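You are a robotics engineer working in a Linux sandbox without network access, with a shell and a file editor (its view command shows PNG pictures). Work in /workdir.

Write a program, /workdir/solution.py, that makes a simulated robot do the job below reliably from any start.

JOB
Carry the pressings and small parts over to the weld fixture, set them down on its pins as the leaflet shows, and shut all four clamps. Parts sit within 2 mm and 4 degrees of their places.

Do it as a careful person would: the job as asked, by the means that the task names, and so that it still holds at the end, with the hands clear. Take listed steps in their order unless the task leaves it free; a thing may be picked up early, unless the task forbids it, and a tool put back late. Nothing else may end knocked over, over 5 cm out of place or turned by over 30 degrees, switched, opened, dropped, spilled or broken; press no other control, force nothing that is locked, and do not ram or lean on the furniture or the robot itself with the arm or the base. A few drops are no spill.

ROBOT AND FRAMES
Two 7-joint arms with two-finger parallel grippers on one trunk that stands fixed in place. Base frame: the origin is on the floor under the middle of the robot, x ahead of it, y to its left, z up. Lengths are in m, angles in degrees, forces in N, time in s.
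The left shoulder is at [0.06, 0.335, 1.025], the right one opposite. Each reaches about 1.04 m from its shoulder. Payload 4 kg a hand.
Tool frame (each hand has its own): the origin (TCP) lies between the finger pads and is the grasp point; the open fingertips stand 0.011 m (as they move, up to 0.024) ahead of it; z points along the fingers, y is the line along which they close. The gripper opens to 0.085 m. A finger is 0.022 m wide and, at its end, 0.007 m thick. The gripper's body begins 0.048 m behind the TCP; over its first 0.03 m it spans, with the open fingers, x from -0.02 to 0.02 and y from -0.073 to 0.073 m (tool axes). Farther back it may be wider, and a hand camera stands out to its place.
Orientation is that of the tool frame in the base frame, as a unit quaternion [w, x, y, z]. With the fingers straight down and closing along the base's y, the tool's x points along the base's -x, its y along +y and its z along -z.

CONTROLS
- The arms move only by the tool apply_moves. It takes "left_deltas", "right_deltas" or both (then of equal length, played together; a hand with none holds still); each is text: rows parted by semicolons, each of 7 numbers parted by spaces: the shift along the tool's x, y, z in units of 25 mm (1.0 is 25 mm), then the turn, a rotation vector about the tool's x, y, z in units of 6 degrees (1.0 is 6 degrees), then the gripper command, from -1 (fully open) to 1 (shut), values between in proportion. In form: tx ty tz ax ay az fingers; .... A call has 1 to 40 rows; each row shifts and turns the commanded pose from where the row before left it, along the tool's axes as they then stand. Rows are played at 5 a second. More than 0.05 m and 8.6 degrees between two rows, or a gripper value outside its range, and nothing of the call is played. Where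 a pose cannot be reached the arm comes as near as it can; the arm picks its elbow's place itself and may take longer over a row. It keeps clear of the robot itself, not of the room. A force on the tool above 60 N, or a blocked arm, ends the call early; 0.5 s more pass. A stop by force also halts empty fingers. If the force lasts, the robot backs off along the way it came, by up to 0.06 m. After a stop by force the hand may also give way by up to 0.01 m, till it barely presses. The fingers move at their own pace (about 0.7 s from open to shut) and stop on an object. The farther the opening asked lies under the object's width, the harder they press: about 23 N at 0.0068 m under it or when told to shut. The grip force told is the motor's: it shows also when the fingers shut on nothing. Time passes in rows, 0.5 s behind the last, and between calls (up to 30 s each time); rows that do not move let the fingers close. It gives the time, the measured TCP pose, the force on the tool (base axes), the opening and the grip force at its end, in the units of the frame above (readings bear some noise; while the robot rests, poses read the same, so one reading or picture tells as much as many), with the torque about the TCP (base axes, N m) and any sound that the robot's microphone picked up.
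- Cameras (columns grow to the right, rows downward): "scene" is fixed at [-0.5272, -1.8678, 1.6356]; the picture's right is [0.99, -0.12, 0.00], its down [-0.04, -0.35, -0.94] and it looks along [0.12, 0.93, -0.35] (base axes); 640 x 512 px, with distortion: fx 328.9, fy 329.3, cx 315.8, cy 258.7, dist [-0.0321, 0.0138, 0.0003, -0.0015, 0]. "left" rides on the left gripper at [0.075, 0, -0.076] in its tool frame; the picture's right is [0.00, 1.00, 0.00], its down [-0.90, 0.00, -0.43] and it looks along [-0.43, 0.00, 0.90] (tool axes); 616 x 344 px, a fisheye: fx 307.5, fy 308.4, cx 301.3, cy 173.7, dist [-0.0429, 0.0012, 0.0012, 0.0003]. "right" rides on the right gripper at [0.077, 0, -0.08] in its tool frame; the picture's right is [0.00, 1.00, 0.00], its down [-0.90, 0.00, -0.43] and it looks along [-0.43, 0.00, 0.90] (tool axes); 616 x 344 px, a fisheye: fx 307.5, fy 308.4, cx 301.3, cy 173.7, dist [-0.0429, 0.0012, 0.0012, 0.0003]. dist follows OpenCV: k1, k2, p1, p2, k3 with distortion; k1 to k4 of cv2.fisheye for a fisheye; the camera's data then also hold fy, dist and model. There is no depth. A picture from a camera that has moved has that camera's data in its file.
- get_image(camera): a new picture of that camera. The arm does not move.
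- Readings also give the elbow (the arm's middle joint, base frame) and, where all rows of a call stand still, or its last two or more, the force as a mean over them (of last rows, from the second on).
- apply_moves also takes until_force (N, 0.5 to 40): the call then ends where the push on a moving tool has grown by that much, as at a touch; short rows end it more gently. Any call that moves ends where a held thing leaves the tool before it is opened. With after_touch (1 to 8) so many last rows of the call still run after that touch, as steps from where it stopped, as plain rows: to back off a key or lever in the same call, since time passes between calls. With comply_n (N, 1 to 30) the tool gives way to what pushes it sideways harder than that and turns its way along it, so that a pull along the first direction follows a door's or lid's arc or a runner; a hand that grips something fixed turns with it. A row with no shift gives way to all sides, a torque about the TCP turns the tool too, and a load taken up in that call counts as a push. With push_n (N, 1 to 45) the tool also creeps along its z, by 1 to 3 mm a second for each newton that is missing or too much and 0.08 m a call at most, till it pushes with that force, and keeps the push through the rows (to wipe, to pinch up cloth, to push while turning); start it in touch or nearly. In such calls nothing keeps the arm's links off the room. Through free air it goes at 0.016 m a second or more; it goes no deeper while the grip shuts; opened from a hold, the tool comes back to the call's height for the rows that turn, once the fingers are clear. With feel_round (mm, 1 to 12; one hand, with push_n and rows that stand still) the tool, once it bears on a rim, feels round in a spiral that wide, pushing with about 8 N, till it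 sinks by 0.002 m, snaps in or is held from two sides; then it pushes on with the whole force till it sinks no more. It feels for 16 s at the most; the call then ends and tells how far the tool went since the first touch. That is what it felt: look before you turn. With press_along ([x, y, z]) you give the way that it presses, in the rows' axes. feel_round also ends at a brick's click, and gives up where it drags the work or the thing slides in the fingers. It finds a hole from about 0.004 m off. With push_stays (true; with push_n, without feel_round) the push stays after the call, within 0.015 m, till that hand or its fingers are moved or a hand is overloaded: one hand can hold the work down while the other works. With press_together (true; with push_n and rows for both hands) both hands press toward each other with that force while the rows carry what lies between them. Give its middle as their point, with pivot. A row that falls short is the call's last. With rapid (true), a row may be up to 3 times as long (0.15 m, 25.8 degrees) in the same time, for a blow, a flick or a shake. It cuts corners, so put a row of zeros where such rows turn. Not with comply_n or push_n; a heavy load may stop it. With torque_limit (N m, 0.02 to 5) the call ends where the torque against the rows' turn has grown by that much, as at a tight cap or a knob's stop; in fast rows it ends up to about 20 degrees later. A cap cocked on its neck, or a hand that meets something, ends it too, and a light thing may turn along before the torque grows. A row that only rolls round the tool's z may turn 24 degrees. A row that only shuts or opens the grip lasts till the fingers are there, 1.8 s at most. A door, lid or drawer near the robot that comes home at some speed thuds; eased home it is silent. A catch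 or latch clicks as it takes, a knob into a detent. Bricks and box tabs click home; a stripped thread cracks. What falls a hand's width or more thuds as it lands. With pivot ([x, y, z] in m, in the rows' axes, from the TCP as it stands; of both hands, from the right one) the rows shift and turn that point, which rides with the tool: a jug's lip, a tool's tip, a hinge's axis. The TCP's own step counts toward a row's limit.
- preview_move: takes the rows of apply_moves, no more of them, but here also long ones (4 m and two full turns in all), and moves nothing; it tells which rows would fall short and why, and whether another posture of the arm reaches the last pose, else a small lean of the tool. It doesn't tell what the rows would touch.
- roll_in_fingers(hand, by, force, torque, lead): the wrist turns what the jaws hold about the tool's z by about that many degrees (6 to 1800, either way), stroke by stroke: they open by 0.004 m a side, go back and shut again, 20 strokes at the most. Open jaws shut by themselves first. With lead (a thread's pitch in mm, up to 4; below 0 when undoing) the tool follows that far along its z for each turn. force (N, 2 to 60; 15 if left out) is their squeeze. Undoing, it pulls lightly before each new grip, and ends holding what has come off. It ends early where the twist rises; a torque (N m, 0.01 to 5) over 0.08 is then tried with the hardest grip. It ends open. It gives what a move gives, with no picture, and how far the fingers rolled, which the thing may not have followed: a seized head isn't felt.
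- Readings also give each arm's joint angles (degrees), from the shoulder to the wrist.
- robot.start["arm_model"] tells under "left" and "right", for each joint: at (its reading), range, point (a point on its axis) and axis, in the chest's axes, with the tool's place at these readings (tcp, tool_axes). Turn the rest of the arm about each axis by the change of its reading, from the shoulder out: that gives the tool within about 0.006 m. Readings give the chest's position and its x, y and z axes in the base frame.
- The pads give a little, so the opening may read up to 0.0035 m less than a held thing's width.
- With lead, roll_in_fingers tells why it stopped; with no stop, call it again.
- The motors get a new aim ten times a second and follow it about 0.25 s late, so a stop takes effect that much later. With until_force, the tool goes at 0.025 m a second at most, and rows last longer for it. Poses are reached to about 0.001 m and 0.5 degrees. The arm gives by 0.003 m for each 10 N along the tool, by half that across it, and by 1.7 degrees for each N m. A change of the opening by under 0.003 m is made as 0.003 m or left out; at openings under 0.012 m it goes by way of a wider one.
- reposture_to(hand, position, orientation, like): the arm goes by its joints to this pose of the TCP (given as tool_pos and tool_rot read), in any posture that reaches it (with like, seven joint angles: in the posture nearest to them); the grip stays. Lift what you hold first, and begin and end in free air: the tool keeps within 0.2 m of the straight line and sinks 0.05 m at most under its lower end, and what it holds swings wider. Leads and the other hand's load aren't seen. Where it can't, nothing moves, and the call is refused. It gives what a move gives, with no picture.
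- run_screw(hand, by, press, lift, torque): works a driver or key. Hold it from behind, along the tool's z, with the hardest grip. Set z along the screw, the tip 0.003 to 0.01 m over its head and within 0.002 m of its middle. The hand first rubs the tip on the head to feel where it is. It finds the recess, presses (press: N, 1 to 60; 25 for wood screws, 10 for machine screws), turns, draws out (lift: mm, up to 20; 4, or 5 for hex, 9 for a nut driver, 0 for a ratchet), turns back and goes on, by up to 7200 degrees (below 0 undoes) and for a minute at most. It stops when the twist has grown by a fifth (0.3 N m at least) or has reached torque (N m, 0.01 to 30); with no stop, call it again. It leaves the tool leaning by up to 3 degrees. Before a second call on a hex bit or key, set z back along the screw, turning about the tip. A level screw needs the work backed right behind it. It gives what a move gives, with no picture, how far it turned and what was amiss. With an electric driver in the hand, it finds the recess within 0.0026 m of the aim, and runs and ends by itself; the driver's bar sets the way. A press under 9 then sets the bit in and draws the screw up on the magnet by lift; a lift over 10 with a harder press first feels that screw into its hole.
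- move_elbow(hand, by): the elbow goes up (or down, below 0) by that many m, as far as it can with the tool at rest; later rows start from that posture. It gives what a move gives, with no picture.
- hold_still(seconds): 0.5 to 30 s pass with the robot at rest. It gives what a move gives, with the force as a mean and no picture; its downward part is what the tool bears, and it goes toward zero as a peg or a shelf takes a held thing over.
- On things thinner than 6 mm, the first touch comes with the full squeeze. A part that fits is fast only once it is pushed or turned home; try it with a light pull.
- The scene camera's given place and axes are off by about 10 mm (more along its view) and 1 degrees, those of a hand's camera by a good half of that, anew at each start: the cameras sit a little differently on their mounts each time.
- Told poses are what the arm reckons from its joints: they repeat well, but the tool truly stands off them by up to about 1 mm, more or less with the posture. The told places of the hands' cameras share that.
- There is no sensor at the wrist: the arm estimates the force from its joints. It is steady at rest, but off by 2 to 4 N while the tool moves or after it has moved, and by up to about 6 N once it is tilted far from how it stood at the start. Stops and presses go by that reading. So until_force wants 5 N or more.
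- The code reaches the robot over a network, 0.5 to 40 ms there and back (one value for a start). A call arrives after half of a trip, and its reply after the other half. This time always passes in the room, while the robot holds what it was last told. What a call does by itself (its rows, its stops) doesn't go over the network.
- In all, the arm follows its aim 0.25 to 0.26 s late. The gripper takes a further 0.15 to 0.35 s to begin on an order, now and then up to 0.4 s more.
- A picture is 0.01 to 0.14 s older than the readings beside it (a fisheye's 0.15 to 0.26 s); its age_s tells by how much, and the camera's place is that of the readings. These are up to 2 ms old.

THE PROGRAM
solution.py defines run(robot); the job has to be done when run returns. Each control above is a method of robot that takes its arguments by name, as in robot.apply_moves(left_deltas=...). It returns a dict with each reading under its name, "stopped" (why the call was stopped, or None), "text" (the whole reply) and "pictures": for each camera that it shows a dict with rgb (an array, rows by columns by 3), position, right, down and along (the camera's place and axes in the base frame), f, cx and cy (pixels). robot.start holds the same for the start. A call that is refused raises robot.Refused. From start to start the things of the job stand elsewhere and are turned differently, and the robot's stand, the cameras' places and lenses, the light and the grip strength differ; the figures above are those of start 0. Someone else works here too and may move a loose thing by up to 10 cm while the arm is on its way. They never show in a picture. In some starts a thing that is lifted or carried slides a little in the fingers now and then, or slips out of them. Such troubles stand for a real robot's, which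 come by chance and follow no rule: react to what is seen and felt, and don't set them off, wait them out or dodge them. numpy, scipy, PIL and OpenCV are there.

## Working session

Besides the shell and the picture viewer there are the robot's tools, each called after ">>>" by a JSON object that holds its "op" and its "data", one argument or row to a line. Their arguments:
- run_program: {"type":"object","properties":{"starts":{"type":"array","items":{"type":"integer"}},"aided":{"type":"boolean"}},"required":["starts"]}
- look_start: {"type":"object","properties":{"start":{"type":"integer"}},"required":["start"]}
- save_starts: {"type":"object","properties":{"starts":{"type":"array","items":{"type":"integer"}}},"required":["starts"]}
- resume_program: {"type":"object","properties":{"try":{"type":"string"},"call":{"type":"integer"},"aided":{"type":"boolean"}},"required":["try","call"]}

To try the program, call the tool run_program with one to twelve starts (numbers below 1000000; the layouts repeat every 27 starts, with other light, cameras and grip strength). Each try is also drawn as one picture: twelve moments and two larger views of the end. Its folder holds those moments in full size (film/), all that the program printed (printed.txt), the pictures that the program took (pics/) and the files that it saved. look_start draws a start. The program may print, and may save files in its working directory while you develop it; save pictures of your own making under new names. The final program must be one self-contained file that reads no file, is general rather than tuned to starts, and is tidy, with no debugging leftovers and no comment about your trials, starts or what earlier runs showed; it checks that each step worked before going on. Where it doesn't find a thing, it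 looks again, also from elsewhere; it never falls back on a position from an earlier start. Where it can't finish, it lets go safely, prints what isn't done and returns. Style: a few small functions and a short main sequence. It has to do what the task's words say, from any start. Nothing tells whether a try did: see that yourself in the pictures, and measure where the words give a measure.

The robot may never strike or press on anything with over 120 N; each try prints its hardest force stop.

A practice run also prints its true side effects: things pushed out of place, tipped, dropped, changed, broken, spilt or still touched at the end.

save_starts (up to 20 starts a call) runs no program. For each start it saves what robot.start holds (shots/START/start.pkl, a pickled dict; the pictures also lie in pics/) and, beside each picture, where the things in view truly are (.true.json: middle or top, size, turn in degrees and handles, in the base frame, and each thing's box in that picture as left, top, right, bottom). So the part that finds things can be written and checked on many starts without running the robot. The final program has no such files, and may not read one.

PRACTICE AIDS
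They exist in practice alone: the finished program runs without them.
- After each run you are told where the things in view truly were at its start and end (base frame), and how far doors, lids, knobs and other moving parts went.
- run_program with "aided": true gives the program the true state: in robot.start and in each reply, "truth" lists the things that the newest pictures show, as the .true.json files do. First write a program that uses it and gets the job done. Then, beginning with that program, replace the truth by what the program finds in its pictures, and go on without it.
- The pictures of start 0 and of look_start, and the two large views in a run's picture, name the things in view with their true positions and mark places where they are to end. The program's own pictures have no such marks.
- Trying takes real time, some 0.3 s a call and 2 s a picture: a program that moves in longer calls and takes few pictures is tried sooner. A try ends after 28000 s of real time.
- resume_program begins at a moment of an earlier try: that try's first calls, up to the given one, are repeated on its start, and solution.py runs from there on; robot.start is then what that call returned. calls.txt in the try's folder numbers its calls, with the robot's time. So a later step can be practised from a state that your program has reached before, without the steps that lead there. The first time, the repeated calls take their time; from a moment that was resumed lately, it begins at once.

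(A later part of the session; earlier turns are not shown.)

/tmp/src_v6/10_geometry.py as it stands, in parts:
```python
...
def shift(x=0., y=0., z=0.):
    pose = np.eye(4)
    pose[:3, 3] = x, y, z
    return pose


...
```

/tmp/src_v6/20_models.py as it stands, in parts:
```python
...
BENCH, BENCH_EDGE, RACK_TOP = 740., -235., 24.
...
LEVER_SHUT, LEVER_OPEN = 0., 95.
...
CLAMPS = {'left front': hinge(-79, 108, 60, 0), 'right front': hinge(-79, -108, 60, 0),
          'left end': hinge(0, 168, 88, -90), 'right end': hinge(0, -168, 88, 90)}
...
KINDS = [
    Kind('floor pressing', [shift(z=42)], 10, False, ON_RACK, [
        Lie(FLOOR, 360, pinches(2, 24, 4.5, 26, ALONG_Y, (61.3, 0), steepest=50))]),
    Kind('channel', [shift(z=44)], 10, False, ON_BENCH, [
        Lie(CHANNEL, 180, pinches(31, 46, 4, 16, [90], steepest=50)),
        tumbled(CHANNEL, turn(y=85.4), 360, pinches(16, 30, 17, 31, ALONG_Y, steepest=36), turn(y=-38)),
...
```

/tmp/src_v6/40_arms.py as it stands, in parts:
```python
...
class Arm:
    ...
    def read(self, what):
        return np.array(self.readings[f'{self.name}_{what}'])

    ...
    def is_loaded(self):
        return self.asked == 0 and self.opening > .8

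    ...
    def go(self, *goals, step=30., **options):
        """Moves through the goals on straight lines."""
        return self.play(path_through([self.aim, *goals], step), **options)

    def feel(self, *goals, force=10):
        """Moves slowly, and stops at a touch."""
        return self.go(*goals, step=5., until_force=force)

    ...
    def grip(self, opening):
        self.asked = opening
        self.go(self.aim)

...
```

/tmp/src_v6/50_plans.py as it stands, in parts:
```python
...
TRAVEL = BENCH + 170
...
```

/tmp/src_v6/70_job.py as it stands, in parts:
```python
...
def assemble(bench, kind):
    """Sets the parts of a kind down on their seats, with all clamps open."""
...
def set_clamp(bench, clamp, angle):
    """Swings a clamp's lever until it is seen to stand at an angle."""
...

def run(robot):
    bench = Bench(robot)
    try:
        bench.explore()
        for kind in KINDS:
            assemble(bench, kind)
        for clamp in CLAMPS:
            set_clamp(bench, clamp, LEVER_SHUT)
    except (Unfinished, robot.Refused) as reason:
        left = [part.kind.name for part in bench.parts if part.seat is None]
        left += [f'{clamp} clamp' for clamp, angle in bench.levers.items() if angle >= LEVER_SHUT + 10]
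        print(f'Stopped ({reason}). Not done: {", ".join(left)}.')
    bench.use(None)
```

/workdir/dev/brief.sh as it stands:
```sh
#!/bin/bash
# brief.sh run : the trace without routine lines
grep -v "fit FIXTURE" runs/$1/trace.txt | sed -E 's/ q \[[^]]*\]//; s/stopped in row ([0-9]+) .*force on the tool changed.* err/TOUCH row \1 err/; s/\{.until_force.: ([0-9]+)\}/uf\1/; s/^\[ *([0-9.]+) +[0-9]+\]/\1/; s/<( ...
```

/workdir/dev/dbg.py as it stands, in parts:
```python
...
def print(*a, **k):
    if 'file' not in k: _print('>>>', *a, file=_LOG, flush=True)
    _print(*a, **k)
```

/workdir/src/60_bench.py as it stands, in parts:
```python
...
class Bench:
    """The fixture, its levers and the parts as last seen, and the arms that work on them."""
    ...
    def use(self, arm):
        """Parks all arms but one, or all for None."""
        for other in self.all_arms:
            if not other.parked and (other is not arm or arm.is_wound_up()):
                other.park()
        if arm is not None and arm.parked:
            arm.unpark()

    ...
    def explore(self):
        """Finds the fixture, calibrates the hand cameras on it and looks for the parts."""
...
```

>>> {"op": "run_program", "data": {
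  "starts": [161,162,163,164,165,166,167,168,169,170,171,172]
}}

```text
start 161: the program ran to its end; ended at 587 s after 342 calls; force stops 0; side effects: none; picture: runs/024_start161/film.png
truly, at the start (base frame, m): black floor pressing middle [0.715, 0.47, 0.777], turned 0.0 degrees; silver reinforcement channel middle [0.551, -0.217, 0.748], turned -88.0 degrees; black cross member middle [0.715, -0.305, 0.779], turned 0.0 degrees; gold crush tube middle [0.758, 0.31, 0.753], turned -89.0 degrees; silver seat bracket middle [0.532, -0.01, 0.751], turned 138.0 degrees; coppered weld nut middle [0.777, 0.59, 0.747], turned -34.0 degrees; gold crush tube middle [0.574, 0.143, 0.753], turned 135.0 degrees; silver seat bracket middle [0.636, -0.19, 0.751], turned 106.0 degrees; right front clamp lever middle [0.6, -0.028, 0.805], turned to 95.0 degrees (shut 0.0, open 95.0); left front clamp lever middle [0.6, 0.188, 0.805], turned to 95.0 degrees (shut 0.0, open 95.0); right end clamp lever middle [0.715, -0.123, 0.835], turned to 95.0 degrees (shut 0.0, open 95.0); left end clamp lever middle [0.715, 0.283, 0.835], turned to 95.0 degrees (shut 0.0, open 95.0)
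truly, at the end (base frame, m): black floor pressing middle [0.721, 0.079, 0.795], turned -90.0 degrees; silver reinforcement channel middle [0.715, 0.08, 0.792], turned -90.0 degrees; black cross member middle [0.715, 0.08, 0.799], turned 90.0 degrees; silver seat bracket middle [0.715, 0.149, 0.806], turned 91.0 degrees; coppered weld nut middle [0.715, 0.15, 0.823], turned -90.0 degrees; silver seat bracket middle [0.715, 0.01, 0.806], turned 90.0 degrees; coppered weld nut middle [0.715, 0.01, 0.823], turned -150.0 degrees
truly, parts that move: right front clamp lever turns from 0 (shut) to 95 (open) degrees: 95 at the start, -0 to 95 on the way, 0 at the end; left front clamp lever turns from 0 (shut) to 95 (open) degrees: 95 at the start, -0 to 95 on the way, 0 at the end; right end clamp lever turns from 0 (shut) to 95 (open) degrees: 95 at the start, -0 to 95 on the way, -0 at the end; left end clamp lever turns from 0 (shut) to 95 (open) degrees: 95 at the start, -0 to 95 on the way, 0 at the end

start 162: the program ran to its end; ended at 938 s after 480 calls; force stops 0; side effects: none; picture: runs/024_start162/film.png
truly, at the start (base frame, m): black floor pressing middle [0.715, 0.32, 0.777], turned 0.0 degrees; silver reinforcement channel middle [0.553, -0.522, 0.748], turned 80.0 degrees; black cross member middle [0.715, -0.455, 0.779], turned 0.0 degrees; gold crush tube middle [0.547, 0.059, 0.753], turned -42.0 degrees; silver seat bracket middle [0.547, -0.16, 0.751], turned -160.0 degrees; coppered weld nut middle [0.761, 0.228, 0.747], turned -34.0 degrees; gold crush tube middle [0.574, 0.224, 0.753], turned -117.0 degrees; silver seat bracket middle [0.812, -0.346, 0.751], turned -11.0 degrees; coppered weld nut middle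 [0.526, -0.298, 0.747], turned 109.0 degrees; right front clamp lever middle [0.6, -0.178, 0.805], turned to 95.0 degrees (shut 0.0, open 95.0); right end clamp lever middle [0.715, -0.273, 0.835], turned to 95.0 degrees (shut 0.0, open 95.0); left front clamp lever middle [0.6, 0.038, 0.805], turned to 95.0 degrees (shut 0.0, open 95.0); left end clamp lever middle [0.715, 0.133, 0.835], turned to 95.0 degrees (shut 0.0, open 95.0)
truly, at the end (base frame, m): black floor pressing middle [0.721, -0.07, 0.795], turned -90.0 degrees; silver reinforcement channel middle [0.715, -0.07, 0.792], turned -90.0 degrees; black cross member middle [0.715, -0.07, 0.799], turned 90.0 degrees; silver seat bracket middle [0.716, 0.0, 0.806], turned -90.0 degrees; coppered weld nut middle [0.715, 0.0, 0.823], turned -31.0 degrees; silver seat bracket middle [0.715, -0.141, 0.806], turned 89.0 degrees; coppered weld nut middle [0.715, -0.14, 0.823], turned 149.0 degrees
truly, parts that move: right front clamp lever turns from 0 (shut) to 95 (open) degrees: 95 at the start, -0 to 95 on the way, -0 at the end; right end clamp lever turns from 0 (shut) to 95 (open) degrees: 95 at the start, -0 to 95 on the way, -0 at the end; left front clamp lever turns from 0 (shut) to 95 (open) degrees: 95 at the start, -0 to 95 on the way, 0 at the end; left end clamp lever turns from 0 (shut) to 95 (open) degrees: 95 at the start, -0 to 95 on the way, -0 at the end

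start 163: the program ran to its end; ended at 636 s after 331 calls; force stops 0; side effects: none; picture: runs/024_start163/film.png
truly, at the start (base frame, m): black floor pressing middle [0.715, 0.42, 0.777], turned 0.0 degrees; silver reinforcement channel middle [0.749, -0.452, 0.748], turned 152.0 degrees; black cross member middle [0.715, -0.355, 0.779], turned 0.0 degrees; gold crush tube middle [0.529, 0.136, 0.753], turned 88.0 degrees; silver seat bracket middle [0.675, 0.523, 0.751], turned 67.0 degrees; coppered weld nut middle [0.57, -0.06, 0.747], turned 140.0 degrees; gold crush tube middle [0.739, 0.26, 0.753], turned 89.0 degrees; silver seat bracket middle [0.812, -0.228, 0.751], turned 76.0 degrees; coppered weld nut middle [0.697, -0.3, 0.747], turned -21.0 degrees; right front clamp lever middle [0.6, -0.078, 0.805], turned to 95.0 degrees (shut 0.0, open 95.0); left front clamp lever middle [0.6, 0.138, 0.805], turned to 95.0 degrees (shut 0.0, open 95.0); right end clamp lever middle [0.715, -0.173, 0.835], turned to 95.0 degrees (shut 0.0, open 95.0); left end clamp lever middle [0.715, 0.233, 0.835], turned to 95.0 degrees (shut 0.0, open 95.0)
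truly, at the end (base frame, m): black floor pressing middle [0.721, 0.03, 0.795], turned -90.0 degrees; silver reinforcement channel middle [0.715, 0.029, 0.792], turned -90.0 degrees; black cross member middle [0.715, 0.03, 0.799], turned 90.0 degrees; silver seat bracket middle [0.715, 0.1, 0.806], turned -90.0 degrees; coppered weld nut middle [0.715, 0.099, 0.823], turned -150.0 degrees; silver seat bracket middle [0.715, -0.041, 0.806], turned 90.0 degrees; coppered weld nut middle [0.715, -0.04, 0.823], turned 30.0 degrees
truly, parts that move: right front clamp lever turns from 0 (shut) to 95 (open) degrees: 95 at the start, -0 to 95 on the way, -0 at the end; left front clamp lever turns from 0 (shut) to 95 (open) degrees: 95 at the start, -0 to 95 on the way, 0 at the end; right end clamp lever turns from 0 (shut) to 95 (open) degrees: 95 at the start, -0 to 95 on the way, -0 at the end; left end clamp lever turns from 0 (shut) to 95 (open) degrees: 95 at the start, -0 to 95 on the way, -0 at the end

start 164: the program ran to its end; ended at 609 s after 353 calls; force stops 0; side effects: none; picture: runs/024_start164/film.png
truly, at the start (base frame, m): black floor pressing middle [0.715, 0.37, 0.777], turned 0.0 degrees; silver reinforcement channel middle [0.541, -0.354, 0.748], turned -91.0 degrees; black cross member middle [0.715, -0.405, 0.779], turned 0.0 degrees; gold crush tube middle [0.6, 0.28, 0.753], turned -147.0 degrees; silver seat bracket middle [0.813, 0.482, 0.751], turned -105.0 degrees; coppered weld nut middle [0.524, 0.366, 0.747], turned 34.0 degrees; gold crush tube middle [0.547, 0.231, 0.753], turned 155.0 degrees; silver seat bracket middle [0.618, -0.273, 0.751], turned 170.0 degrees; coppered weld nut middle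 [0.54, -0.212, 0.747], turned 115.0 degrees; right front clamp lever middle [0.6, -0.128, 0.805], turned to 95.0 degrees (shut 0.0, open 95.0); right end clamp lever middle [0.715, -0.223, 0.835], turned to 95.0 degrees (shut 0.0, open 95.0); left front clamp lever middle [0.6, 0.088, 0.805], turned to 95.0 degrees (shut 0.0, open 95.0); left end clamp lever middle [0.715, 0.183, 0.835], turned to 95.0 degrees (shut 0.0, open 95.0)
truly, at the end (base frame, m): black floor pressing middle [0.721, -0.02, 0.795], turned -90.0 degrees; silver reinforcement channel middle [0.715, -0.02, 0.792], turned -90.0 degrees; black cross member middle [0.715, -0.02, 0.799], turned 90.0 degrees; silver seat bracket middle [0.715, 0.05, 0.806], turned -90.0 degrees; coppered weld nut middle [0.715, 0.049, 0.823], turned 30.0 degrees; silver seat bracket middle [0.715, -0.09, 0.806], turned -90.0 degrees; coppered weld nut middle [0.715, -0.091, 0.823], turned 150.0 degrees
truly, parts that move: right front clamp lever turns from 0 (shut) to 95 (open) degrees: 95 at the start, -0 to 95 on the way, -0 at the end; right end clamp lever turns from 0 (shut) to 95 (open) degrees: 95 at the start, -0 to 95 on the way, 0 at the end; left front clamp lever turns from 0 (shut) to 95 (open) degrees: 95 at the start, -0 to 95 on the way, -0 at the end; left end clamp lever turns from 0 (shut) to 95 (open) degrees: 95 at the start, -0 to 95 on the way, -0 at the end

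start 165: the program ran to its end; ended at 554 s after 328 calls; force stops 0; side effects: none; picture: runs/024_start165/film.png
truly, at the start (base frame, m): black floor pressing middle [0.767, -0.244, 0.777], turned -45.0 degrees; silver reinforcement channel middle [0.052, -0.727, 0.748], turned -133.0 degrees; black cross member middle [0.219, -0.792, 0.779], turned -45.0 degrees; gold crush tube middle [0.579, -0.22, 0.753], turned 89.0 degrees; silver seat bracket middle [0.693, -0.355, 0.751], turned 66.0 degrees; coppered weld nut middle [0.595, -0.138, 0.747], turned 151.0 degrees; gold crush tube middle [0.406, -0.344, 0.753], turned -34.0 degrees; silver seat bracket middle [0.213, -0.636, 0.751], turned 124.0 degrees; coppered weld nut middle [0.449, -0.331, 0.747], turned -126.0 degrees; right end clamp lever middle [0.348, -0.663, 0.835], turned to 95.0 degrees (shut 0.0, open 95.0); right front clamp lever middle [0.334, -0.515, 0.805], turned to 95.0 degrees (shut 0.0, open 95.0); left end clamp lever middle [0.635, -0.376, 0.835], turned to 95.0 degrees (shut 0.0, open 95.0); left front clamp lever middle [0.487, -0.362, 0.805], turned to 95.0 degrees (shut 0.0, open 95.0)
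truly, at the end (base frame, m): black floor pressing middle [0.495, -0.524, 0.795], turned -135.0 degrees; silver reinforcement channel middle [0.492, -0.52, 0.792], turned 45.0 degrees; black cross member middle [0.491, -0.52, 0.799], turned 45.0 degrees; gold crush tube middle [0.541, -0.47, 0.799], turned 28.0 degrees; silver seat bracket middle [0.541, -0.47, 0.806], turned 45.0 degrees; coppered weld nut middle [0.541, -0.47, 0.823], turned 105.0 degrees; gold crush tube middle [0.442, -0.569, 0.799], turned -79.0 degrees; silver seat bracket middle [0.442, -0.57, 0.806], turned -135.0 degrees; coppered weld nut middle [0.442, -0.569, 0.823], turned -134.0 degrees; right end clamp lever middle [0.38, -0.632, 0.862], turned to -0.0 degrees (shut 0.0, open 95.0); right front clamp lever middle [0.365, -0.546, 0.835], turned to -0.0 degrees (shut 0.0, open 95.0); left front clamp lever middle [0.518, -0.393, 0.835], turned to -0.0 degrees (shut 0.0, open 95.0); left end clamp lever middle [0.603, -0.408, 0.862], turned to 0.0 degrees (shut 0.0, open 95.0)
truly, parts that move: right end clamp lever turns from 0 (shut) to 95 (open) degrees: 95 at the start, -0 to 95 on the way, -0 at the end; right front clamp lever turns from 0 (shut) to 95 (open) degrees: 95 at the start, -0 to 95 on the way, -0 at the end; left end clamp lever turns from 0 (shut) to 95 (open) degrees: 95 at the start, -0 to 95 on the way, 0 at the end; left front clamp lever turns from 0 (shut) to 95 (open) degrees: 95 at the start, -0 to 95 on the way, -0 at the end

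start 166: the program ran to its end; ended at 624 s after 358 calls; force stops 0; side effects: none; picture: runs/024_start166/film.png
truly, at the start (base frame, m): black floor pressing middle [0.715, 0.37, 0.777], turned 0.0 degrees; silver reinforcement channel middle [0.526, -0.388, 0.748], turned -92.0 degrees; black cross member middle [0.715, -0.405, 0.779], turned 0.0 degrees; gold crush tube middle [0.547, -0.025, 0.753], turned -32.0 degrees; silver seat bracket middle [0.693, 0.256, 0.751], turned -130.0 degrees; coppered weld nut middle [0.531, 0.14, 0.747], turned -57.0 degrees; gold crush tube middle [0.796, 0.228, 0.753], turned -129.0 degrees; silver seat bracket middle [0.874, -0.279, 0.751], turned -126.0 degrees; coppered weld nut middle [0.554, -0.217, 0.747], turned 135.0 degrees; right front clamp lever middle [0.6, -0.128, 0.805], turned to 95.0 degrees (shut 0.0, open 95.0); right end clamp lever middle [0.715, -0.223, 0.835], turned to 95.0 degrees (shut 0.0, open 95.0); left front clamp lever middle [0.6, 0.088, 0.805], turned to 95.0 degrees (shut 0.0, open 95.0); left end clamp lever middle [0.715, 0.183, 0.835], turned to 95.0 degrees (shut 0.0, open 95.0)
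truly, at the end (base frame, m): black floor pressing middle [0.721, -0.02, 0.795], turned -90.0 degrees; silver reinforcement channel middle [0.715, -0.02, 0.792], turned -90.0 degrees; black cross member middle [0.715, -0.02, 0.799], turned 90.0 degrees; silver seat bracket middle [0.715, 0.05, 0.806], turned -90.0 degrees; coppered weld nut middle [0.715, 0.05, 0.823], turned -30.0 degrees; silver seat bracket middle [0.715, -0.091, 0.806], turned -90.0 degrees; coppered weld nut middle [0.715, -0.09, 0.823], turned 150.0 degrees
truly, parts that move: right front clamp lever turns from 0 (shut) to 95 (open) degrees: 95 at the start, -0 to 95 on the way, -0 at the end; right end clamp lever turns from 0 (shut) to 95 (open) degrees: 95 at the start, -0 to 95 on the way, -0 at the end; left front clamp lever turns from 0 (shut) to 95 (open) degrees: 95 at the start, -0 to 95 on the way, -0 at the end; left end clamp lever turns from 0 (shut) to 95 (open) degrees: 95 at the start, -0 to 95 on the way, -0 at the end

start 167: the program ran to its end; ended at 574 s after 316 calls; force stops 0; side effects: none; picture: runs/024_start167/film.png
truly, at the start (base frame, m): black floor pressing middle [0.715, 0.37, 0.777], turned 0.0 degrees; silver reinforcement channel middle [0.55, -0.367, 0.748], turned -91.0 degrees; black cross member middle [0.715, -0.405, 0.779], turned 0.0 degrees; gold crush tube middle [0.578, -0.115, 0.753], turned 15.0 degrees; silver seat bracket middle [0.566, 0.225, 0.751], turned 164.0 degrees; coppered weld nut middle [0.539, 0.023, 0.747], turned 142.0 degrees; gold crush tube middle [0.513, 0.297, 0.753], turned 21.0 degrees; silver seat bracket middle [0.741, -0.304, 0.751], turned -150.0 degrees; coppered weld nut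 middle [0.63, -0.254, 0.747], turned 149.0 degrees; right front clamp lever middle [0.6, -0.128, 0.805], turned to 95.0 degrees (shut 0.0, open 95.0); left front clamp lever middle [0.6, 0.088, 0.805], turned to 95.0 degrees (shut 0.0, open 95.0); left end clamp lever middle [0.715, 0.183, 0.835], turned to 95.0 degrees (shut 0.0, open 95.0); right end clamp lever middle [0.715, -0.223, 0.835], turned to 95.0 degrees (shut 0.0, open 95.0)
truly, at the end (base frame, m): black floor pressing middle [0.721, -0.021, 0.795], turned -90.0 degrees; silver reinforcement channel middle [0.715, -0.02, 0.792], turned -90.0 degrees; black cross member middle [0.715, -0.02, 0.799], turned 90.0 degrees; silver seat bracket middle [0.715, 0.05, 0.806], turned 90.0 degrees; coppered weld nut middle [0.715, 0.049, 0.823], turned 151.0 degrees; silver seat bracket middle [0.715, -0.091, 0.806], turned -90.0 degrees; coppered weld nut middle [0.715, -0.09, 0.823], turned 150.0 degrees
truly, parts that move: right front clamp lever turns from 0 (shut) to 95 (open) degrees: 95 at the start, -0 to 95 on the way, -0 at the end; left front clamp lever turns from 0 (shut) to 95 (open) degrees: 95 at the start, -0 to 95 on the way, -0 at the end; left end clamp lever turns from 0 (shut) to 95 (open) degrees: 95 at the start, -0 to 95 on the way, 0 at the end; right end clamp lever turns from 0 (shut) to 95 (open) degrees: 95 at the start, -0 to 95 on the way, -0 at the end

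start 168: the program ran to its end; ended at 571 s after 313 calls; force stops 0; side effects: none; picture: runs/024_start168/film.png
truly, at the start (base frame, m): black floor pressing middle [0.715, 0.32, 0.777], turned 0.0 degrees; silver reinforcement channel middle [0.53, -0.286, 0.748], turned 110.0 degrees; black cross member middle [0.715, -0.455, 0.779], turned 0.0 degrees; gold crush tube middle [0.581, 0.174, 0.753], turned 86.0 degrees; silver seat bracket middle [0.733, 0.166, 0.751], turned 74.0 degrees; coppered weld nut middle [0.564, 0.055, 0.747], turned 18.0 degrees; gold crush tube middle [0.647, 0.179, 0.753], turned -39.0 degrees; silver seat bracket middle [0.693, -0.351, 0.751], turned 133.0 degrees; coppered weld nut middle [0.811, -0.324, 0.747], turned 40.0 degrees; left front clamp lever middle [0.6, 0.038, 0.805], turned to 95.0 degrees (shut 0.0, open 95.0); right front clamp lever middle [0.6, -0.178, 0.805], turned to 95.0 degrees (shut 0.0, open 95.0); right end clamp lever middle [0.715, -0.273, 0.835], turned to 95.0 degrees (shut 0.0, open 95.0); left end clamp lever middle [0.715, 0.133, 0.835], turned to 95.0 degrees (shut 0.0, open 95.0)
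truly, at the end (base frame, m): black floor pressing middle [0.721, -0.071, 0.795], turned -90.0 degrees; silver reinforcement channel middle [0.715, -0.071, 0.792], turned 90.0 degrees; black cross member middle [0.715, -0.07, 0.799], turned 90.0 degrees; silver seat bracket middle [0.715, 0.0, 0.806], turned 89.0 degrees; coppered weld nut middle [0.715, 0.0, 0.823], turned 30.0 degrees; silver seat bracket middle [0.715, -0.141, 0.806], turned 90.0 degrees; coppered weld nut middle [0.715, -0.14, 0.823], turned 91.0 degrees
truly, parts that move: left front clamp lever turns from 0 (shut) to 95 (open) degrees: 95 at the start, -0 to 95 on the way, 0 at the end; right front clamp lever turns from 0 (shut) to 95 (open) degrees: 95 at the start, -0 to 95 on the way, -0 at the end; right end clamp lever turns from 0 (shut) to 95 (open) degrees: 95 at the start, -0 to 95 on the way, -0 at the end; left end clamp lever turns from 0 (shut) to 95 (open) degrees: 95 at the start, -0 to 95 on the way, 0 at the end

start 169: the program ran to its end; ended at 624 s after 351 calls; force stops 0; side effects: none; picture: runs/024_start169/film.png
truly, at the start (base frame, m): black floor pressing middle [0.682, 0.335, 0.777], turned 5.0 degrees; silver reinforcement channel middle [0.65, -0.556, 0.748], turned -179.0 degrees; black cross member middle [0.715, -0.455, 0.779], turned 0.0 degrees; gold crush tube middle [0.632, 0.213, 0.753], turned 124.0 degrees; silver seat bracket middle [0.72, 0.258, 0.751], turned -95.0 degrees; coppered weld nut middle [0.573, -0.055, 0.747], turned 166.0 degrees; gold crush tube middle [0.541, 0.017, 0.753], turned 173.0 degrees; silver seat bracket middle [0.857, -0.23, 0.751], turned -33.0 degrees; coppered weld nut middle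 [0.594, 0.0, 0.747], turned -123.0 degrees; left front clamp lever middle [0.6, 0.038, 0.805], turned to 95.0 degrees (shut 0.0, open 95.0); right front clamp lever middle [0.6, -0.178, 0.805], turned to 95.0 degrees (shut 0.0, open 95.0); left end clamp lever middle [0.715, 0.133, 0.835], turned to 95.0 degrees (shut 0.0, open 95.0); right end clamp lever middle [0.715, -0.273, 0.835], turned to 95.0 degrees (shut 0.0, open 95.0)
truly, at the end (base frame, m): black floor pressing middle [0.721, -0.07, 0.795], turned -90.0 degrees; silver reinforcement channel middle [0.715, -0.07, 0.792], turned -90.0 degrees; black cross member middle [0.715, -0.07, 0.799], turned 90.0 degrees; silver seat bracket middle [0.715, 0.0, 0.806], turned -90.0 degrees; coppered weld nut middle [0.715, -0.14, 0.823], turned 150.0 degrees; silver seat bracket middle [0.715, -0.14, 0.806], turned -90.0 degrees; coppered weld nut middle [0.715, 0.0, 0.823], turned -148.0 degrees
truly, parts that move: left front clamp lever turns from 0 (shut) to 95 (open) degrees: 95 at the start, -0 to 95 on the way, -0 at the end; right front clamp lever turns from 0 (shut) to 95 (open) degrees: 95 at the start, -0 to 95 on the way, 0 at the end; left end clamp lever turns from 0 (shut) to 95 (open) degrees: 95 at the start, -0 to 95 on the way, -0 at the end; right end clamp lever turns from 0 (shut) to 95 (open) degrees: 95 at the start, -0 to 95 on the way, -0 at the end

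start 170: the program ran to its end; ended at 636 s after 348 calls; force stops 0; side effects: none; picture: runs/024_start170/film.png
truly, at the start (base frame, m): black floor pressing middle [0.715, 0.47, 0.777], turned 0.0 degrees; silver reinforcement channel middle [0.529, -0.349, 0.748], turned 70.0 degrees; black cross member middle [0.715, -0.305, 0.779], turned 0.0 degrees; gold crush tube middle [0.697, 0.356, 0.753], turned -130.0 degrees; silver seat bracket middle [0.562, 0.204, 0.751], turned -161.0 degrees; coppered weld nut middle [0.836, 0.56, 0.747], turned -123.0 degrees; gold crush tube middle [0.678, 0.313, 0.753], turned -142.0 degrees; silver seat bracket middle [0.633, -0.174, 0.751], turned -71.0 degrees; coppered weld nut middle [0.515, -0.055, 0.747], turned 96.0 degrees; right front clamp lever middle [0.6, -0.028, 0.805], turned to 95.0 degrees (shut 0.0, open 95.0); right end clamp lever middle [0.715, -0.123, 0.835], turned to 95.0 degrees (shut 0.0, open 95.0); left end clamp lever middle [0.715, 0.283, 0.835], turned to 95.0 degrees (shut 0.0, open 95.0); left front clamp lever middle [0.6, 0.188, 0.805], turned to 95.0 degrees (shut 0.0, open 95.0)
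truly, at the end (base frame, m): black floor pressing middle [0.721, 0.08, 0.795], turned -90.0 degrees; silver reinforcement channel middle [0.715, 0.079, 0.792], turned 90.0 degrees; black cross member middle [0.715, 0.08, 0.799], turned 90.0 degrees; silver seat bracket middle [0.716, 0.15, 0.806], turned -90.0 degrees; coppered weld nut middle [0.715, 0.15, 0.823], turned -150.0 degrees; silver seat bracket middle [0.716, 0.01, 0.806], turned -90.0 degrees; coppered weld nut middle [0.715, 0.01, 0.823], turned 89.0 degrees
truly, parts that move: right front clamp lever turns from 0 (shut) to 95 (open) degrees: 95 at the start, -0 to 95 on the way, -0 at the end; right end clamp lever turns from 0 (shut) to 95 (open) degrees: 95 at the start, -0 to 95 on the way, -0 at the end; left end clamp lever turns from 0 (shut) to 95 (open) degrees: 95 at the start, -0 to 95 on the way, 0 at the end; left front clamp lever turns from 0 (shut) to 95 (open) degrees: 95 at the start, -0 to 95 on the way, -0 at the end

start 171: the program ran to its end; ended at 574 s after 327 calls; force stops 0; side effects: none; picture: runs/024_start171/film.png
truly, at the start (base frame, m): black floor pressing middle [0.715, 0.37, 0.777], turned 0.0 degrees; silver reinforcement channel middle [0.567, -0.345, 0.748], turned -84.0 degrees; black cross member middle [0.715, -0.405, 0.779], turned 0.0 degrees; gold crush tube middle [0.616, 0.24, 0.753], turned -31.0 degrees; silver seat bracket middle [0.837, 0.19, 0.751], turned 16.0 degrees; coppered weld nut middle [0.736, 0.251, 0.747], turned -68.0 degrees; gold crush tube middle [0.543, -0.098, 0.753], turned 102.0 degrees; silver seat bracket middle [0.759, -0.285, 0.751], turned 42.0 degrees; coppered weld nut middle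 [0.512, 0.019, 0.747], turned -48.0 degrees; right front clamp lever middle [0.6, -0.128, 0.805], turned to 95.0 degrees (shut 0.0, open 95.0); left front clamp lever middle [0.6, 0.088, 0.805], turned to 95.0 degrees (shut 0.0, open 95.0); right end clamp lever middle [0.715, -0.223, 0.835], turned to 95.0 degrees (shut 0.0, open 95.0); left end clamp lever middle [0.715, 0.183, 0.835], turned to 95.0 degrees (shut 0.0, open 95.0)
truly, at the end (base frame, m): black floor pressing middle [0.721, -0.021, 0.795], turned -90.0 degrees; silver reinforcement channel middle [0.715, -0.02, 0.792], turned -90.0 degrees; black cross member middle [0.715, -0.02, 0.799], turned 90.0 degrees; silver seat bracket middle [0.715, 0.05, 0.806], turned -90.0 degrees; coppered weld nut middle [0.715, 0.05, 0.823], turned -30.0 degrees; silver seat bracket middle [0.715, -0.091, 0.806], turned 90.0 degrees; coppered weld nut middle [0.715, -0.09, 0.823], turned -30.0 degrees
truly, parts that move: right front clamp lever turns from 0 (shut) to 95 (open) degrees: 95 at the start, -0 to 95 on the way, -0 at the end; left front clamp lever turns from 0 (shut) to 95 (open) degrees: 95 at the start, -0 to 95 on the way, -0 at the end; right end clamp lever turns from 0 (shut) to 95 (open) degrees: 95 at the start, -0 to 95 on the way, -0 at the end; left end clamp lever turns from 0 (shut) to 95 (open) degrees: 95 at the start, -0 to 95 on the way, -0 at the end

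start 172: the program ran to its end; ended at 549 s after 317 calls; force stops 0; side effects: none; picture: runs/024_start172/film.png
truly, at the start (base frame, m): black floor pressing middle [0.726, 0.343, 0.777], turned 11.0 degrees; silver reinforcement channel middle [0.532, -0.436, 0.748], turned 86.0 degrees; black cross member middle [0.715, -0.455, 0.779], turned 0.0 degrees; gold crush tube middle [0.53, 0.198, 0.753], turned 47.0 degrees; silver seat bracket middle [0.642, 0.238, 0.751], turned -57.0 degrees; coppered weld nut middle [0.532, 0.14, 0.747], turned -52.0 degrees; gold crush tube middle [0.502, 0.255, 0.753], turned 129.0 degrees; silver seat bracket middle [0.65, -0.342, 0.751], turned -58.0 degrees; coppered weld nut middle [0.521, -0.097, 0.747], turned -7.0 degrees; right front clamp lever middle [0.6, -0.178, 0.805], turned to 95.0 degrees (shut 0.0, open 95.0); left end clamp lever middle [0.715, 0.133, 0.835], turned to 95.0 degrees (shut 0.0, open 95.0); left front clamp lever middle [0.6, 0.038, 0.805], turned to 95.0 degrees (shut 0.0, open 95.0); right end clamp lever middle [0.715, -0.273, 0.835], turned to 95.0 degrees (shut 0.0, open 95.0)
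truly, at the end (base frame, m): black floor pressing middle [0.721, -0.07, 0.795], turned -90.0 degrees; silver reinforcement channel middle [0.715, -0.07, 0.792], turned -90.0 degrees; black cross member middle [0.715, -0.07, 0.799], turned 90.0 degrees; silver seat bracket middle [0.715, 0.0, 0.806], turned -90.0 degrees; coppered weld nut middle [0.715, -0.001, 0.823], turned -31.0 degrees; silver seat bracket middle [0.715, -0.14, 0.806], turned -90.0 degrees; coppered weld nut middle [0.715, -0.14, 0.823], turned 30.0 degrees
truly, parts that move: right front clamp lever turns from 0 (shut) to 95 (open) degrees: 95 at the start, -0 to 95 on the way, 0 at the end; left end clamp lever turns from 0 (shut) to 95 (open) degrees: 95 at the start, -0 to 95 on the way, -0 at the end; left front clamp lever turns from 0 (shut) to 95 (open) degrees: 95 at the start, -0 to 95 on the way, -0 at the end; right end clamp lever turns from 0 (shut) to 95 (open) degrees: 95 at the start, -0 to 95 on the way, 0 at the end
```

```bash
cd /workdir; python3 dev/story.py $(ls runs | grep ^024) | cut -c1-330; cat runs/024_*/printed.txt | head; grep -h SOUND runs/024_*/trace.txt | sed 's/.*SOUND//' | sort | uniq -c
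```

```text
== 024_start161
165.1 TUBE 41,230 y-2 c5.6 l w17.3 t0>0,70| => #34 TUBE 116,283 y-4 (:.80) TRUE 
== 024_start162
86.1 FLOOR -1,384 y90 c10.9 l w2 t44>0,0| W1.5 FAIL:sweep:left => #23 FLOOR -2,369 y88 (:.68) TRUE 
368.1 BRACKET 95,-277 y79 c5.4 r w48 t10>-0,-70| W0.0 => #76 BRACKET 147,-280 y78 (:.56) TRUE 
655.5 NUT 45,298 y-1 c2.2 l w19 t20>0,70| W19.2 FAIL:sweep:left => #88 NUT 23,240 y33 (:.72 1:.48) TRUE 
== 024_start163

== 024_start164
160.8 TUBE -116,300 y0 c1.4 l w17.3 t20>-0,70| => #34 TUBE -199,296 y2 (:.81) TRUE 
== 024_start165
275.3 BRACKET -114,-278 y79 c4.9 r w48 t10>0,-70| W49.3 FAIL:sweep:left => #52 BRACKET -112,-265 y85 (:.77 1:.45 2:.34) TRUE 
== 024_start166
127.9 CHANNEL -186,-369 y-1 c5.7 l w31 t44>0,-0| W30.8 FAIL:lower:touch
316.6 BRACKET 161,-257 y144 c11.5 r w40 t36>-0,-70| W40.0 FAIL:sweep:left => #56 BRACKET 148,-233 y138 (:.71) TRUE 
== 024_start167

== 024_start168

== 024_start169
386.0 NUT -140,14 y16 c0.8 r w19 t20>0,-70| => #65 NUT -163,106 y16 (:.73 1:.48 2:.32) TRUE 
== 024_start170
321.4 BRACKET -81,-253 y19 c5.3 l w48 t20>-0,-70| => #54 BRACKET -25,-228 y20 (:.69) TRUE 
== 024_start171

== 024_start172
```

View /workdir/runs/024_start162/film.png

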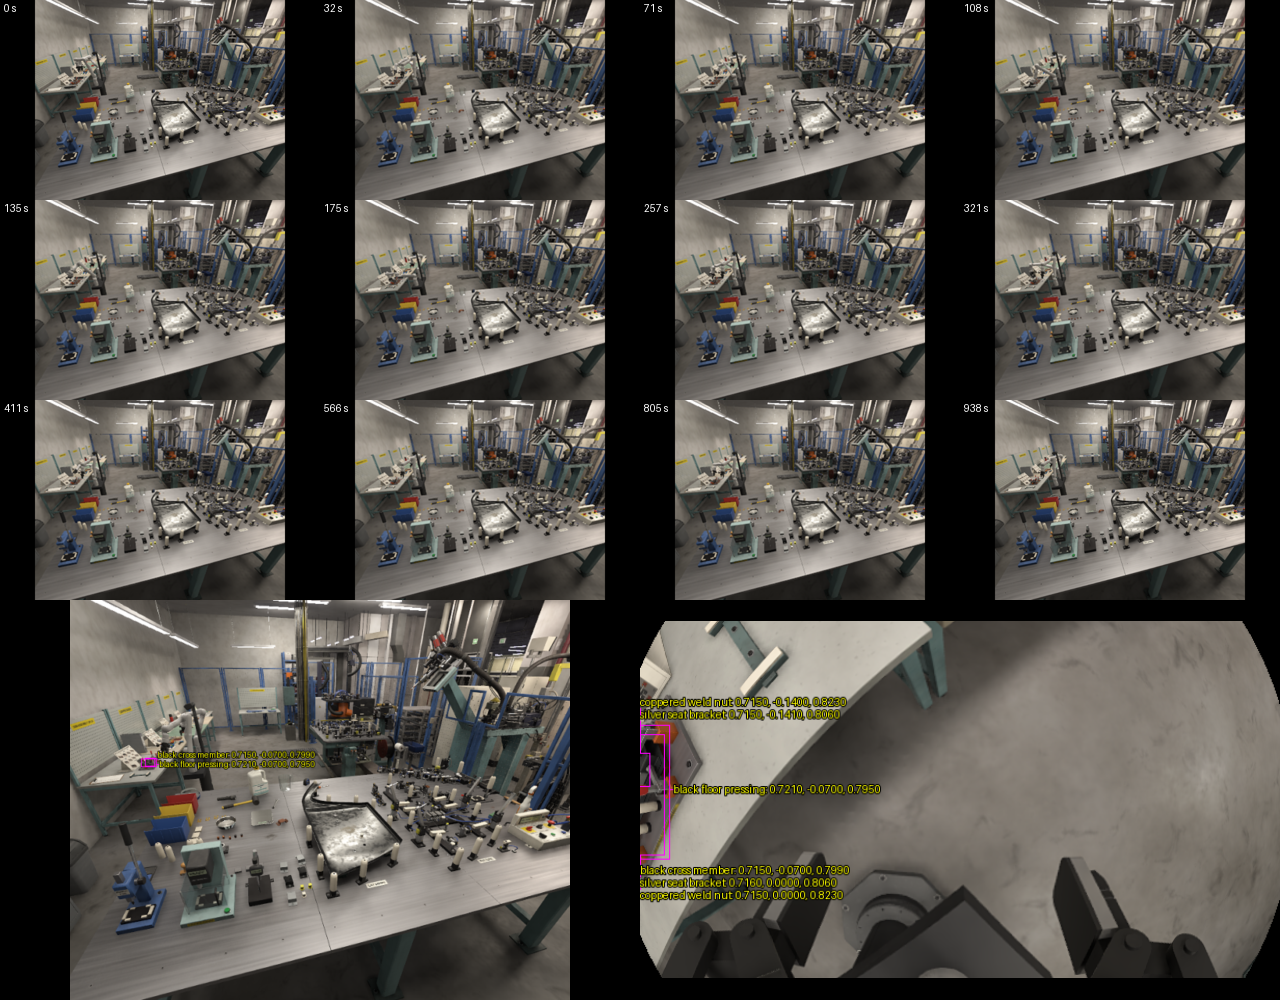

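```bash
cd /workdir; grep -n -B22 -A16 "lower<install.*FAIL" runs/024_start166/trace.txt | cut -c1-250 | grep -v "fit CHANNEL see_in" | head -50; grep -A12 "PLAN BRACKET \[  *95" runs/024_start162/trace.txt | cut -c1-250
```

```text
104-[132.6  233]     fit CHANNEL refit<measure q 0.46 moved [ 0.5 -4.4  0.   0.   0.  -0.2] [-186.3 -368.1   -0.1] yaw 178.5 tilt 0.0 
105-[135.3  235]   move close_in<carry 5   err [-0.2 -1.2  0.4 -0.1  0.1 -0.1] F [-1.  -0.8 -0.3] w 46.4 at [-185. -360.   73.] q [ 32  79 -52  42  22  38  44] 
106-[135.3  238] look #23 left close_in<carry 
107-[135.3  238]     fit CHANNEL refit<measure q 0.43 moved [ 0.5 -0.2  0.   0.   0.   0.1] [-186.8 -367.9   -0.1] yaw 178.6 tilt 0.0 
108-[135.3  238]     fit CHANNEL refit<measure q 0.41 moved [ 1.5  0.   0.   0.   0.  -0.4] [-183.8 -368.    -0.1] yaw 178.1 tilt 0.0 
109-[135.3  238]     fit CHANNEL refit<measure q 0.33 moved [-2.1 -0.1  0.   0.   0.   1.3] [-188.2 -368.    -0.1] yaw 179.7 tilt 0.0 
110-[135.3  238]     fit CHANNEL refit<measure q 0.43 moved [0.4 3.8 0.  0.  0.  0.1] [-186.8 -367.9   -0.1] yaw 178.6 tilt 0.0 
111-[135.3  238]     fit CHANNEL refit<measure q 0.43 moved [ 0.6 -4.1  0.   0.   0.   0.1] [-186.8 -368.    -0.1] yaw 178.6 tilt 0.0 
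112-[135.3  239]   skim -187,-368:42 -174,-343:82 -162,-319:90 -149,-294:90 -137,-270:90 -125,-245:154 -112,-221:154 -100,-196:154 -87,-172:154 -75,-147:154 -62,-123:170 -50,-98:170 -37,-74:170 -25,-49:170 -12,-25:170 -0,0:130
113-[139.8  242]   move pick_up<carry 10 {'until_force': 10}  err [-0.7  0.2  0.6  0.5  0.2 -0. ] F [-1.6  0.4  1.1] w 46.4 at [-187. -359.   28.] q [ 32  82 -51  43  23  33  45] 
114-[141.1  245]   move grip<pick_up 1   err [-0.3 -0.1  0.   0.5  0.2 -0. ] F [-0.9 -0.1  0.9] w 30.8 at [-187. -359.   28.] q [ 32  82 -51  43  23  33  45] 
115-[143.4  248]   move pick_up<carry 9 {'until_force': 20}  err [-0.3  0.1 -0.1  0.5  0.  -0. ] F [-1.1  0.4 -3.3] w 30.8 at [-187. -359.   74.] q [ 32  78 -50  44  22  36  44] 
116-[147.8  253]   move sweep<carry 19   err [ 0.5  1.6 -1.7  0.4 -0.1 -0. ] F [-1.5 -0.2 -0.8] w 30.8 at [ -2.  10. 160.] q [ -7  73 -63  48  19  61  68] 
117-[147.8  258] look #24 left lower<install 
119-[147.8  258]   in hand [ -2.4   1.5 132.3] yaw -179.8 tilt 0.6 slid [ 0.5 -0.9  1.3 -0.4  0.  -0. ]
120-[147.8  258]     fit FIXTURE fixture_in<lower q 0.53 moved [ 2.1  0.3 -0.2  0.   0.  -0.1] [ 2.1  0.3 -0.2] yaw -0.1 tilt 0.0 
121-[149.7  260]   move lower<install 1   err [ 0.4 -0.2 -0.9  0.1 -0.1 -0.1] F [-1.2  0.3 -1.1] w 30.8 at [  3.   9. 139.] q [ -6  75 -63  46  19  61  70] 
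122-[149.7  263] look #25 left lower<install 
124-[149.7  263]   in hand [  2.    0.3 110.2] yaw -179.9 tilt 0.3 slid [ 0.4 -0.6  1.4 -0.1  0.  -0. ]
125-[149.7  263]     fit FIXTURE fixture_in<lower q 0.57 moved [ 2.3  0.  -0.2  0.1  0.  -0.2] [ 2.3  0.  -0.2] yaw -0.2 tilt 0.1 
126:[153.6  267]   move lower<install 15 {'until_force': 10} FAIL stopped in row 11 (left hand): the force on the tool changed by as much as was asked; the  err [ 22.1   1.5 -22.4  -0.2   0.2  -0.1] F [-4.5  1.2  2.2] w 30.8 at [  1.   8. 103.] q [ -
127-[155.9  270]   move lower<install 8 {'until_force': 25}  err [ 0.5 -1.8  0.1  0.3 -0.1  0.1] F [-1.3 -1.2 -1.8] w 30.8 at [  5.   8. 138.] q [ -6  75 -62  46  18  61  70] 
128-[155.9  274] look #26 left lower<install 
133-[155.9  274]   in hand [  4.7   1.2 112.6] yaw 179.9 tilt 6.6 slid [-0.1 -2.1  3.2 -6.7  0.  -0. ]
134-[155.9  274]     fit FIXTURE fixture_in<lower q 0.62 moved [ 2.2  0.2 -0.2  0.  -0.  -0.1] [ 2.2  0.2 -0.2] yaw -0.1 tilt 0.0 
135-[158.1  276]   move lower<install 2   err [ 1.  -0.2 -0.1  0.2  0.   0.2] F [-1.7 -0.5 -1.8] w 30.8 at [  2.   9. 136.] q [-10  78 -66  49  16  58  75] 
136-[158.1  280] look #27 left lower<install 
141-[158.1  280]   in hand [  2.3  -0.3 110.8] yaw 179.9 tilt 0.2 slid [-0.  -1.8  3.  -6.6  0.  -0. ]
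142-[158.1  280]     fit FIXTURE fixture_in<lower q 0.62 moved [ 2.6  0.1 -0.1  0.1 -0.  -0.2] [ 2.6  0.1 -0.1] yaw -0.2 tilt 0.1 
[368.1  590] PLAN BRACKET [  95.4 -277.2   -0.6] yaw 78.9 tilt 0.0 cost 5.4 right w 48 tilt 10 twist -11 78 to [ -0. -70.  54.] yaw 0.0 tilt 0.0 out [0. 0. 0.] [0. 0. 0.]
[373.0  595]   move sweep<close_in 19   err [ 1.  -0.1  0.1  0.1 -0.3 -0.1] F [ 0.3 -1.4 -0.9] w 84.8 at [  92. -281.  199.] q [-10  67 -45  20  36  87 -15] 
[373.0  600] look #55 right close_in<carry 
[373.0  600]     fit BRACKET refit<measure q 0.90 moved [-0.5 -0.2  0.   0.   0.  -0.2] [  95.3 -276.6   -0.6] yaw -101.4 tilt 0.0 
[375.6  603]   move close_in<carry 5   err [-0.2  0.4  0.1  0.1 -0.1  0. ] F [ 0.4 -1.   0.3] w 64.0 at [  92. -276.   74.] q [-10  72 -41  34  43  73 -24] 
[375.6  608] look #56 right close_in<carry 
[375.6  608]     fit BRACKET refit<measure q 0.71 moved [-0.2  0.7  0.   0.   0.  -0.7] [  96.  -276.6   -0.6] yaw -102.1 tilt 0.0 
[375.6  609]   skim 96,-277:38 91,-265:38 85,-253:38 80,-242:38 74,-230:39 69,-219:55 63,-207:103 58,-196:159 53,-184:167 47,-173:168 42,-162:168 37,-150:168 31,-139:168 26,-127:168 21,-116:145 16,-104:121 10,-93:121 5,-81:121 -0,-70:113
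[379.9  613]   move pick_up<carry 10 {'until_force': 10}  err [-0.1  0.1  0.1  0.1  0.1  0.1] F [ 0.8 -0.7  0. ] w 64.0 at [  93. -276.   29.] q [-11  74 -41  37  45  68 -27] 
[381.4  614]   move grip<pick_up 1   err [ 0.  -0.4 -0.4  0.1  0.1  0.1] F [ 0.9 -0.8 -0.1] w 0.0 at [  93. -275.   30.] q [-11  74 -41  37  45  68 -27] 
[382.2  615]   move grip<set_down 1   err [ 0.  -0.4 -0.4  0.1  0.1  0.1] F [ 0.8 -0.8  0. ] w 0.0 at [  93. -275.   30.] q [-11  74 -41  37  45  68 -27] 
[383.7  617]   move grip<set_down 1   err [ 0.  -0.5 -0.4  0.1  0.1  0.1] F [ 1.  -0.8  0. ] w 63.5 at [  93. -275.   30.] q [-11  74 -41  37  45  68 -27] 
[385.6  620]   move climb<set_down 7   err [-0.9 -0.1 -1.2  0.   0.3  0.1] F [ 0.1  0.1 -1.3] w 63.5 at [  91. -280.  200.] q [-12  66 -45  24  36  84 -18] 
```

```bash
cd /workdir; python3 - <<'EOF'
p='src/70_job.py'; s=open(p).read()
old=s[s.index("def run(robot):"):]
new='''def give_up(bench, reason):
    """Sets down whatever a hand still holds, and tells what is not done."""
    for arm in (arm for arm in bench.arms if arm.is_loaded()):
        above = arm.aim = arm.tool
        arm.feel(shift(z=BENCH + 25 - above[2, 3]) @ above)
        arm.grip(min(85., arm.opening + 15))
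        arm.go(shift(z=max(0, TRAVEL - above[2, 3])) @ above)
    left = [part.kind.name for part in bench.parts if part.seat is None]
    left += [f'{clamp} clamp' for clamp, angle in bench.levers.items() if angle >= LEVER_SHUT + 10]
    print(f'Stopped ({reason}). Not done: {", ".join(left)}.')


def run(robot):
    bench = Bench(robot)
    try:
        bench.explore()
        for kind in KINDS:
            assemble(bench, kind)
        for clamp in CLAMPS:
            set_clamp(bench, clamp, LEVER_SHUT)
    except (Unfinished, robot.Refused) as reason:
        give_up(bench, reason)
    bench.use(None)
'''
s=s.replace(old,new); open(p,'w').write(s)
EOF
dev/mk.sh dev/dbg.py
```

```text
17:42:38
```

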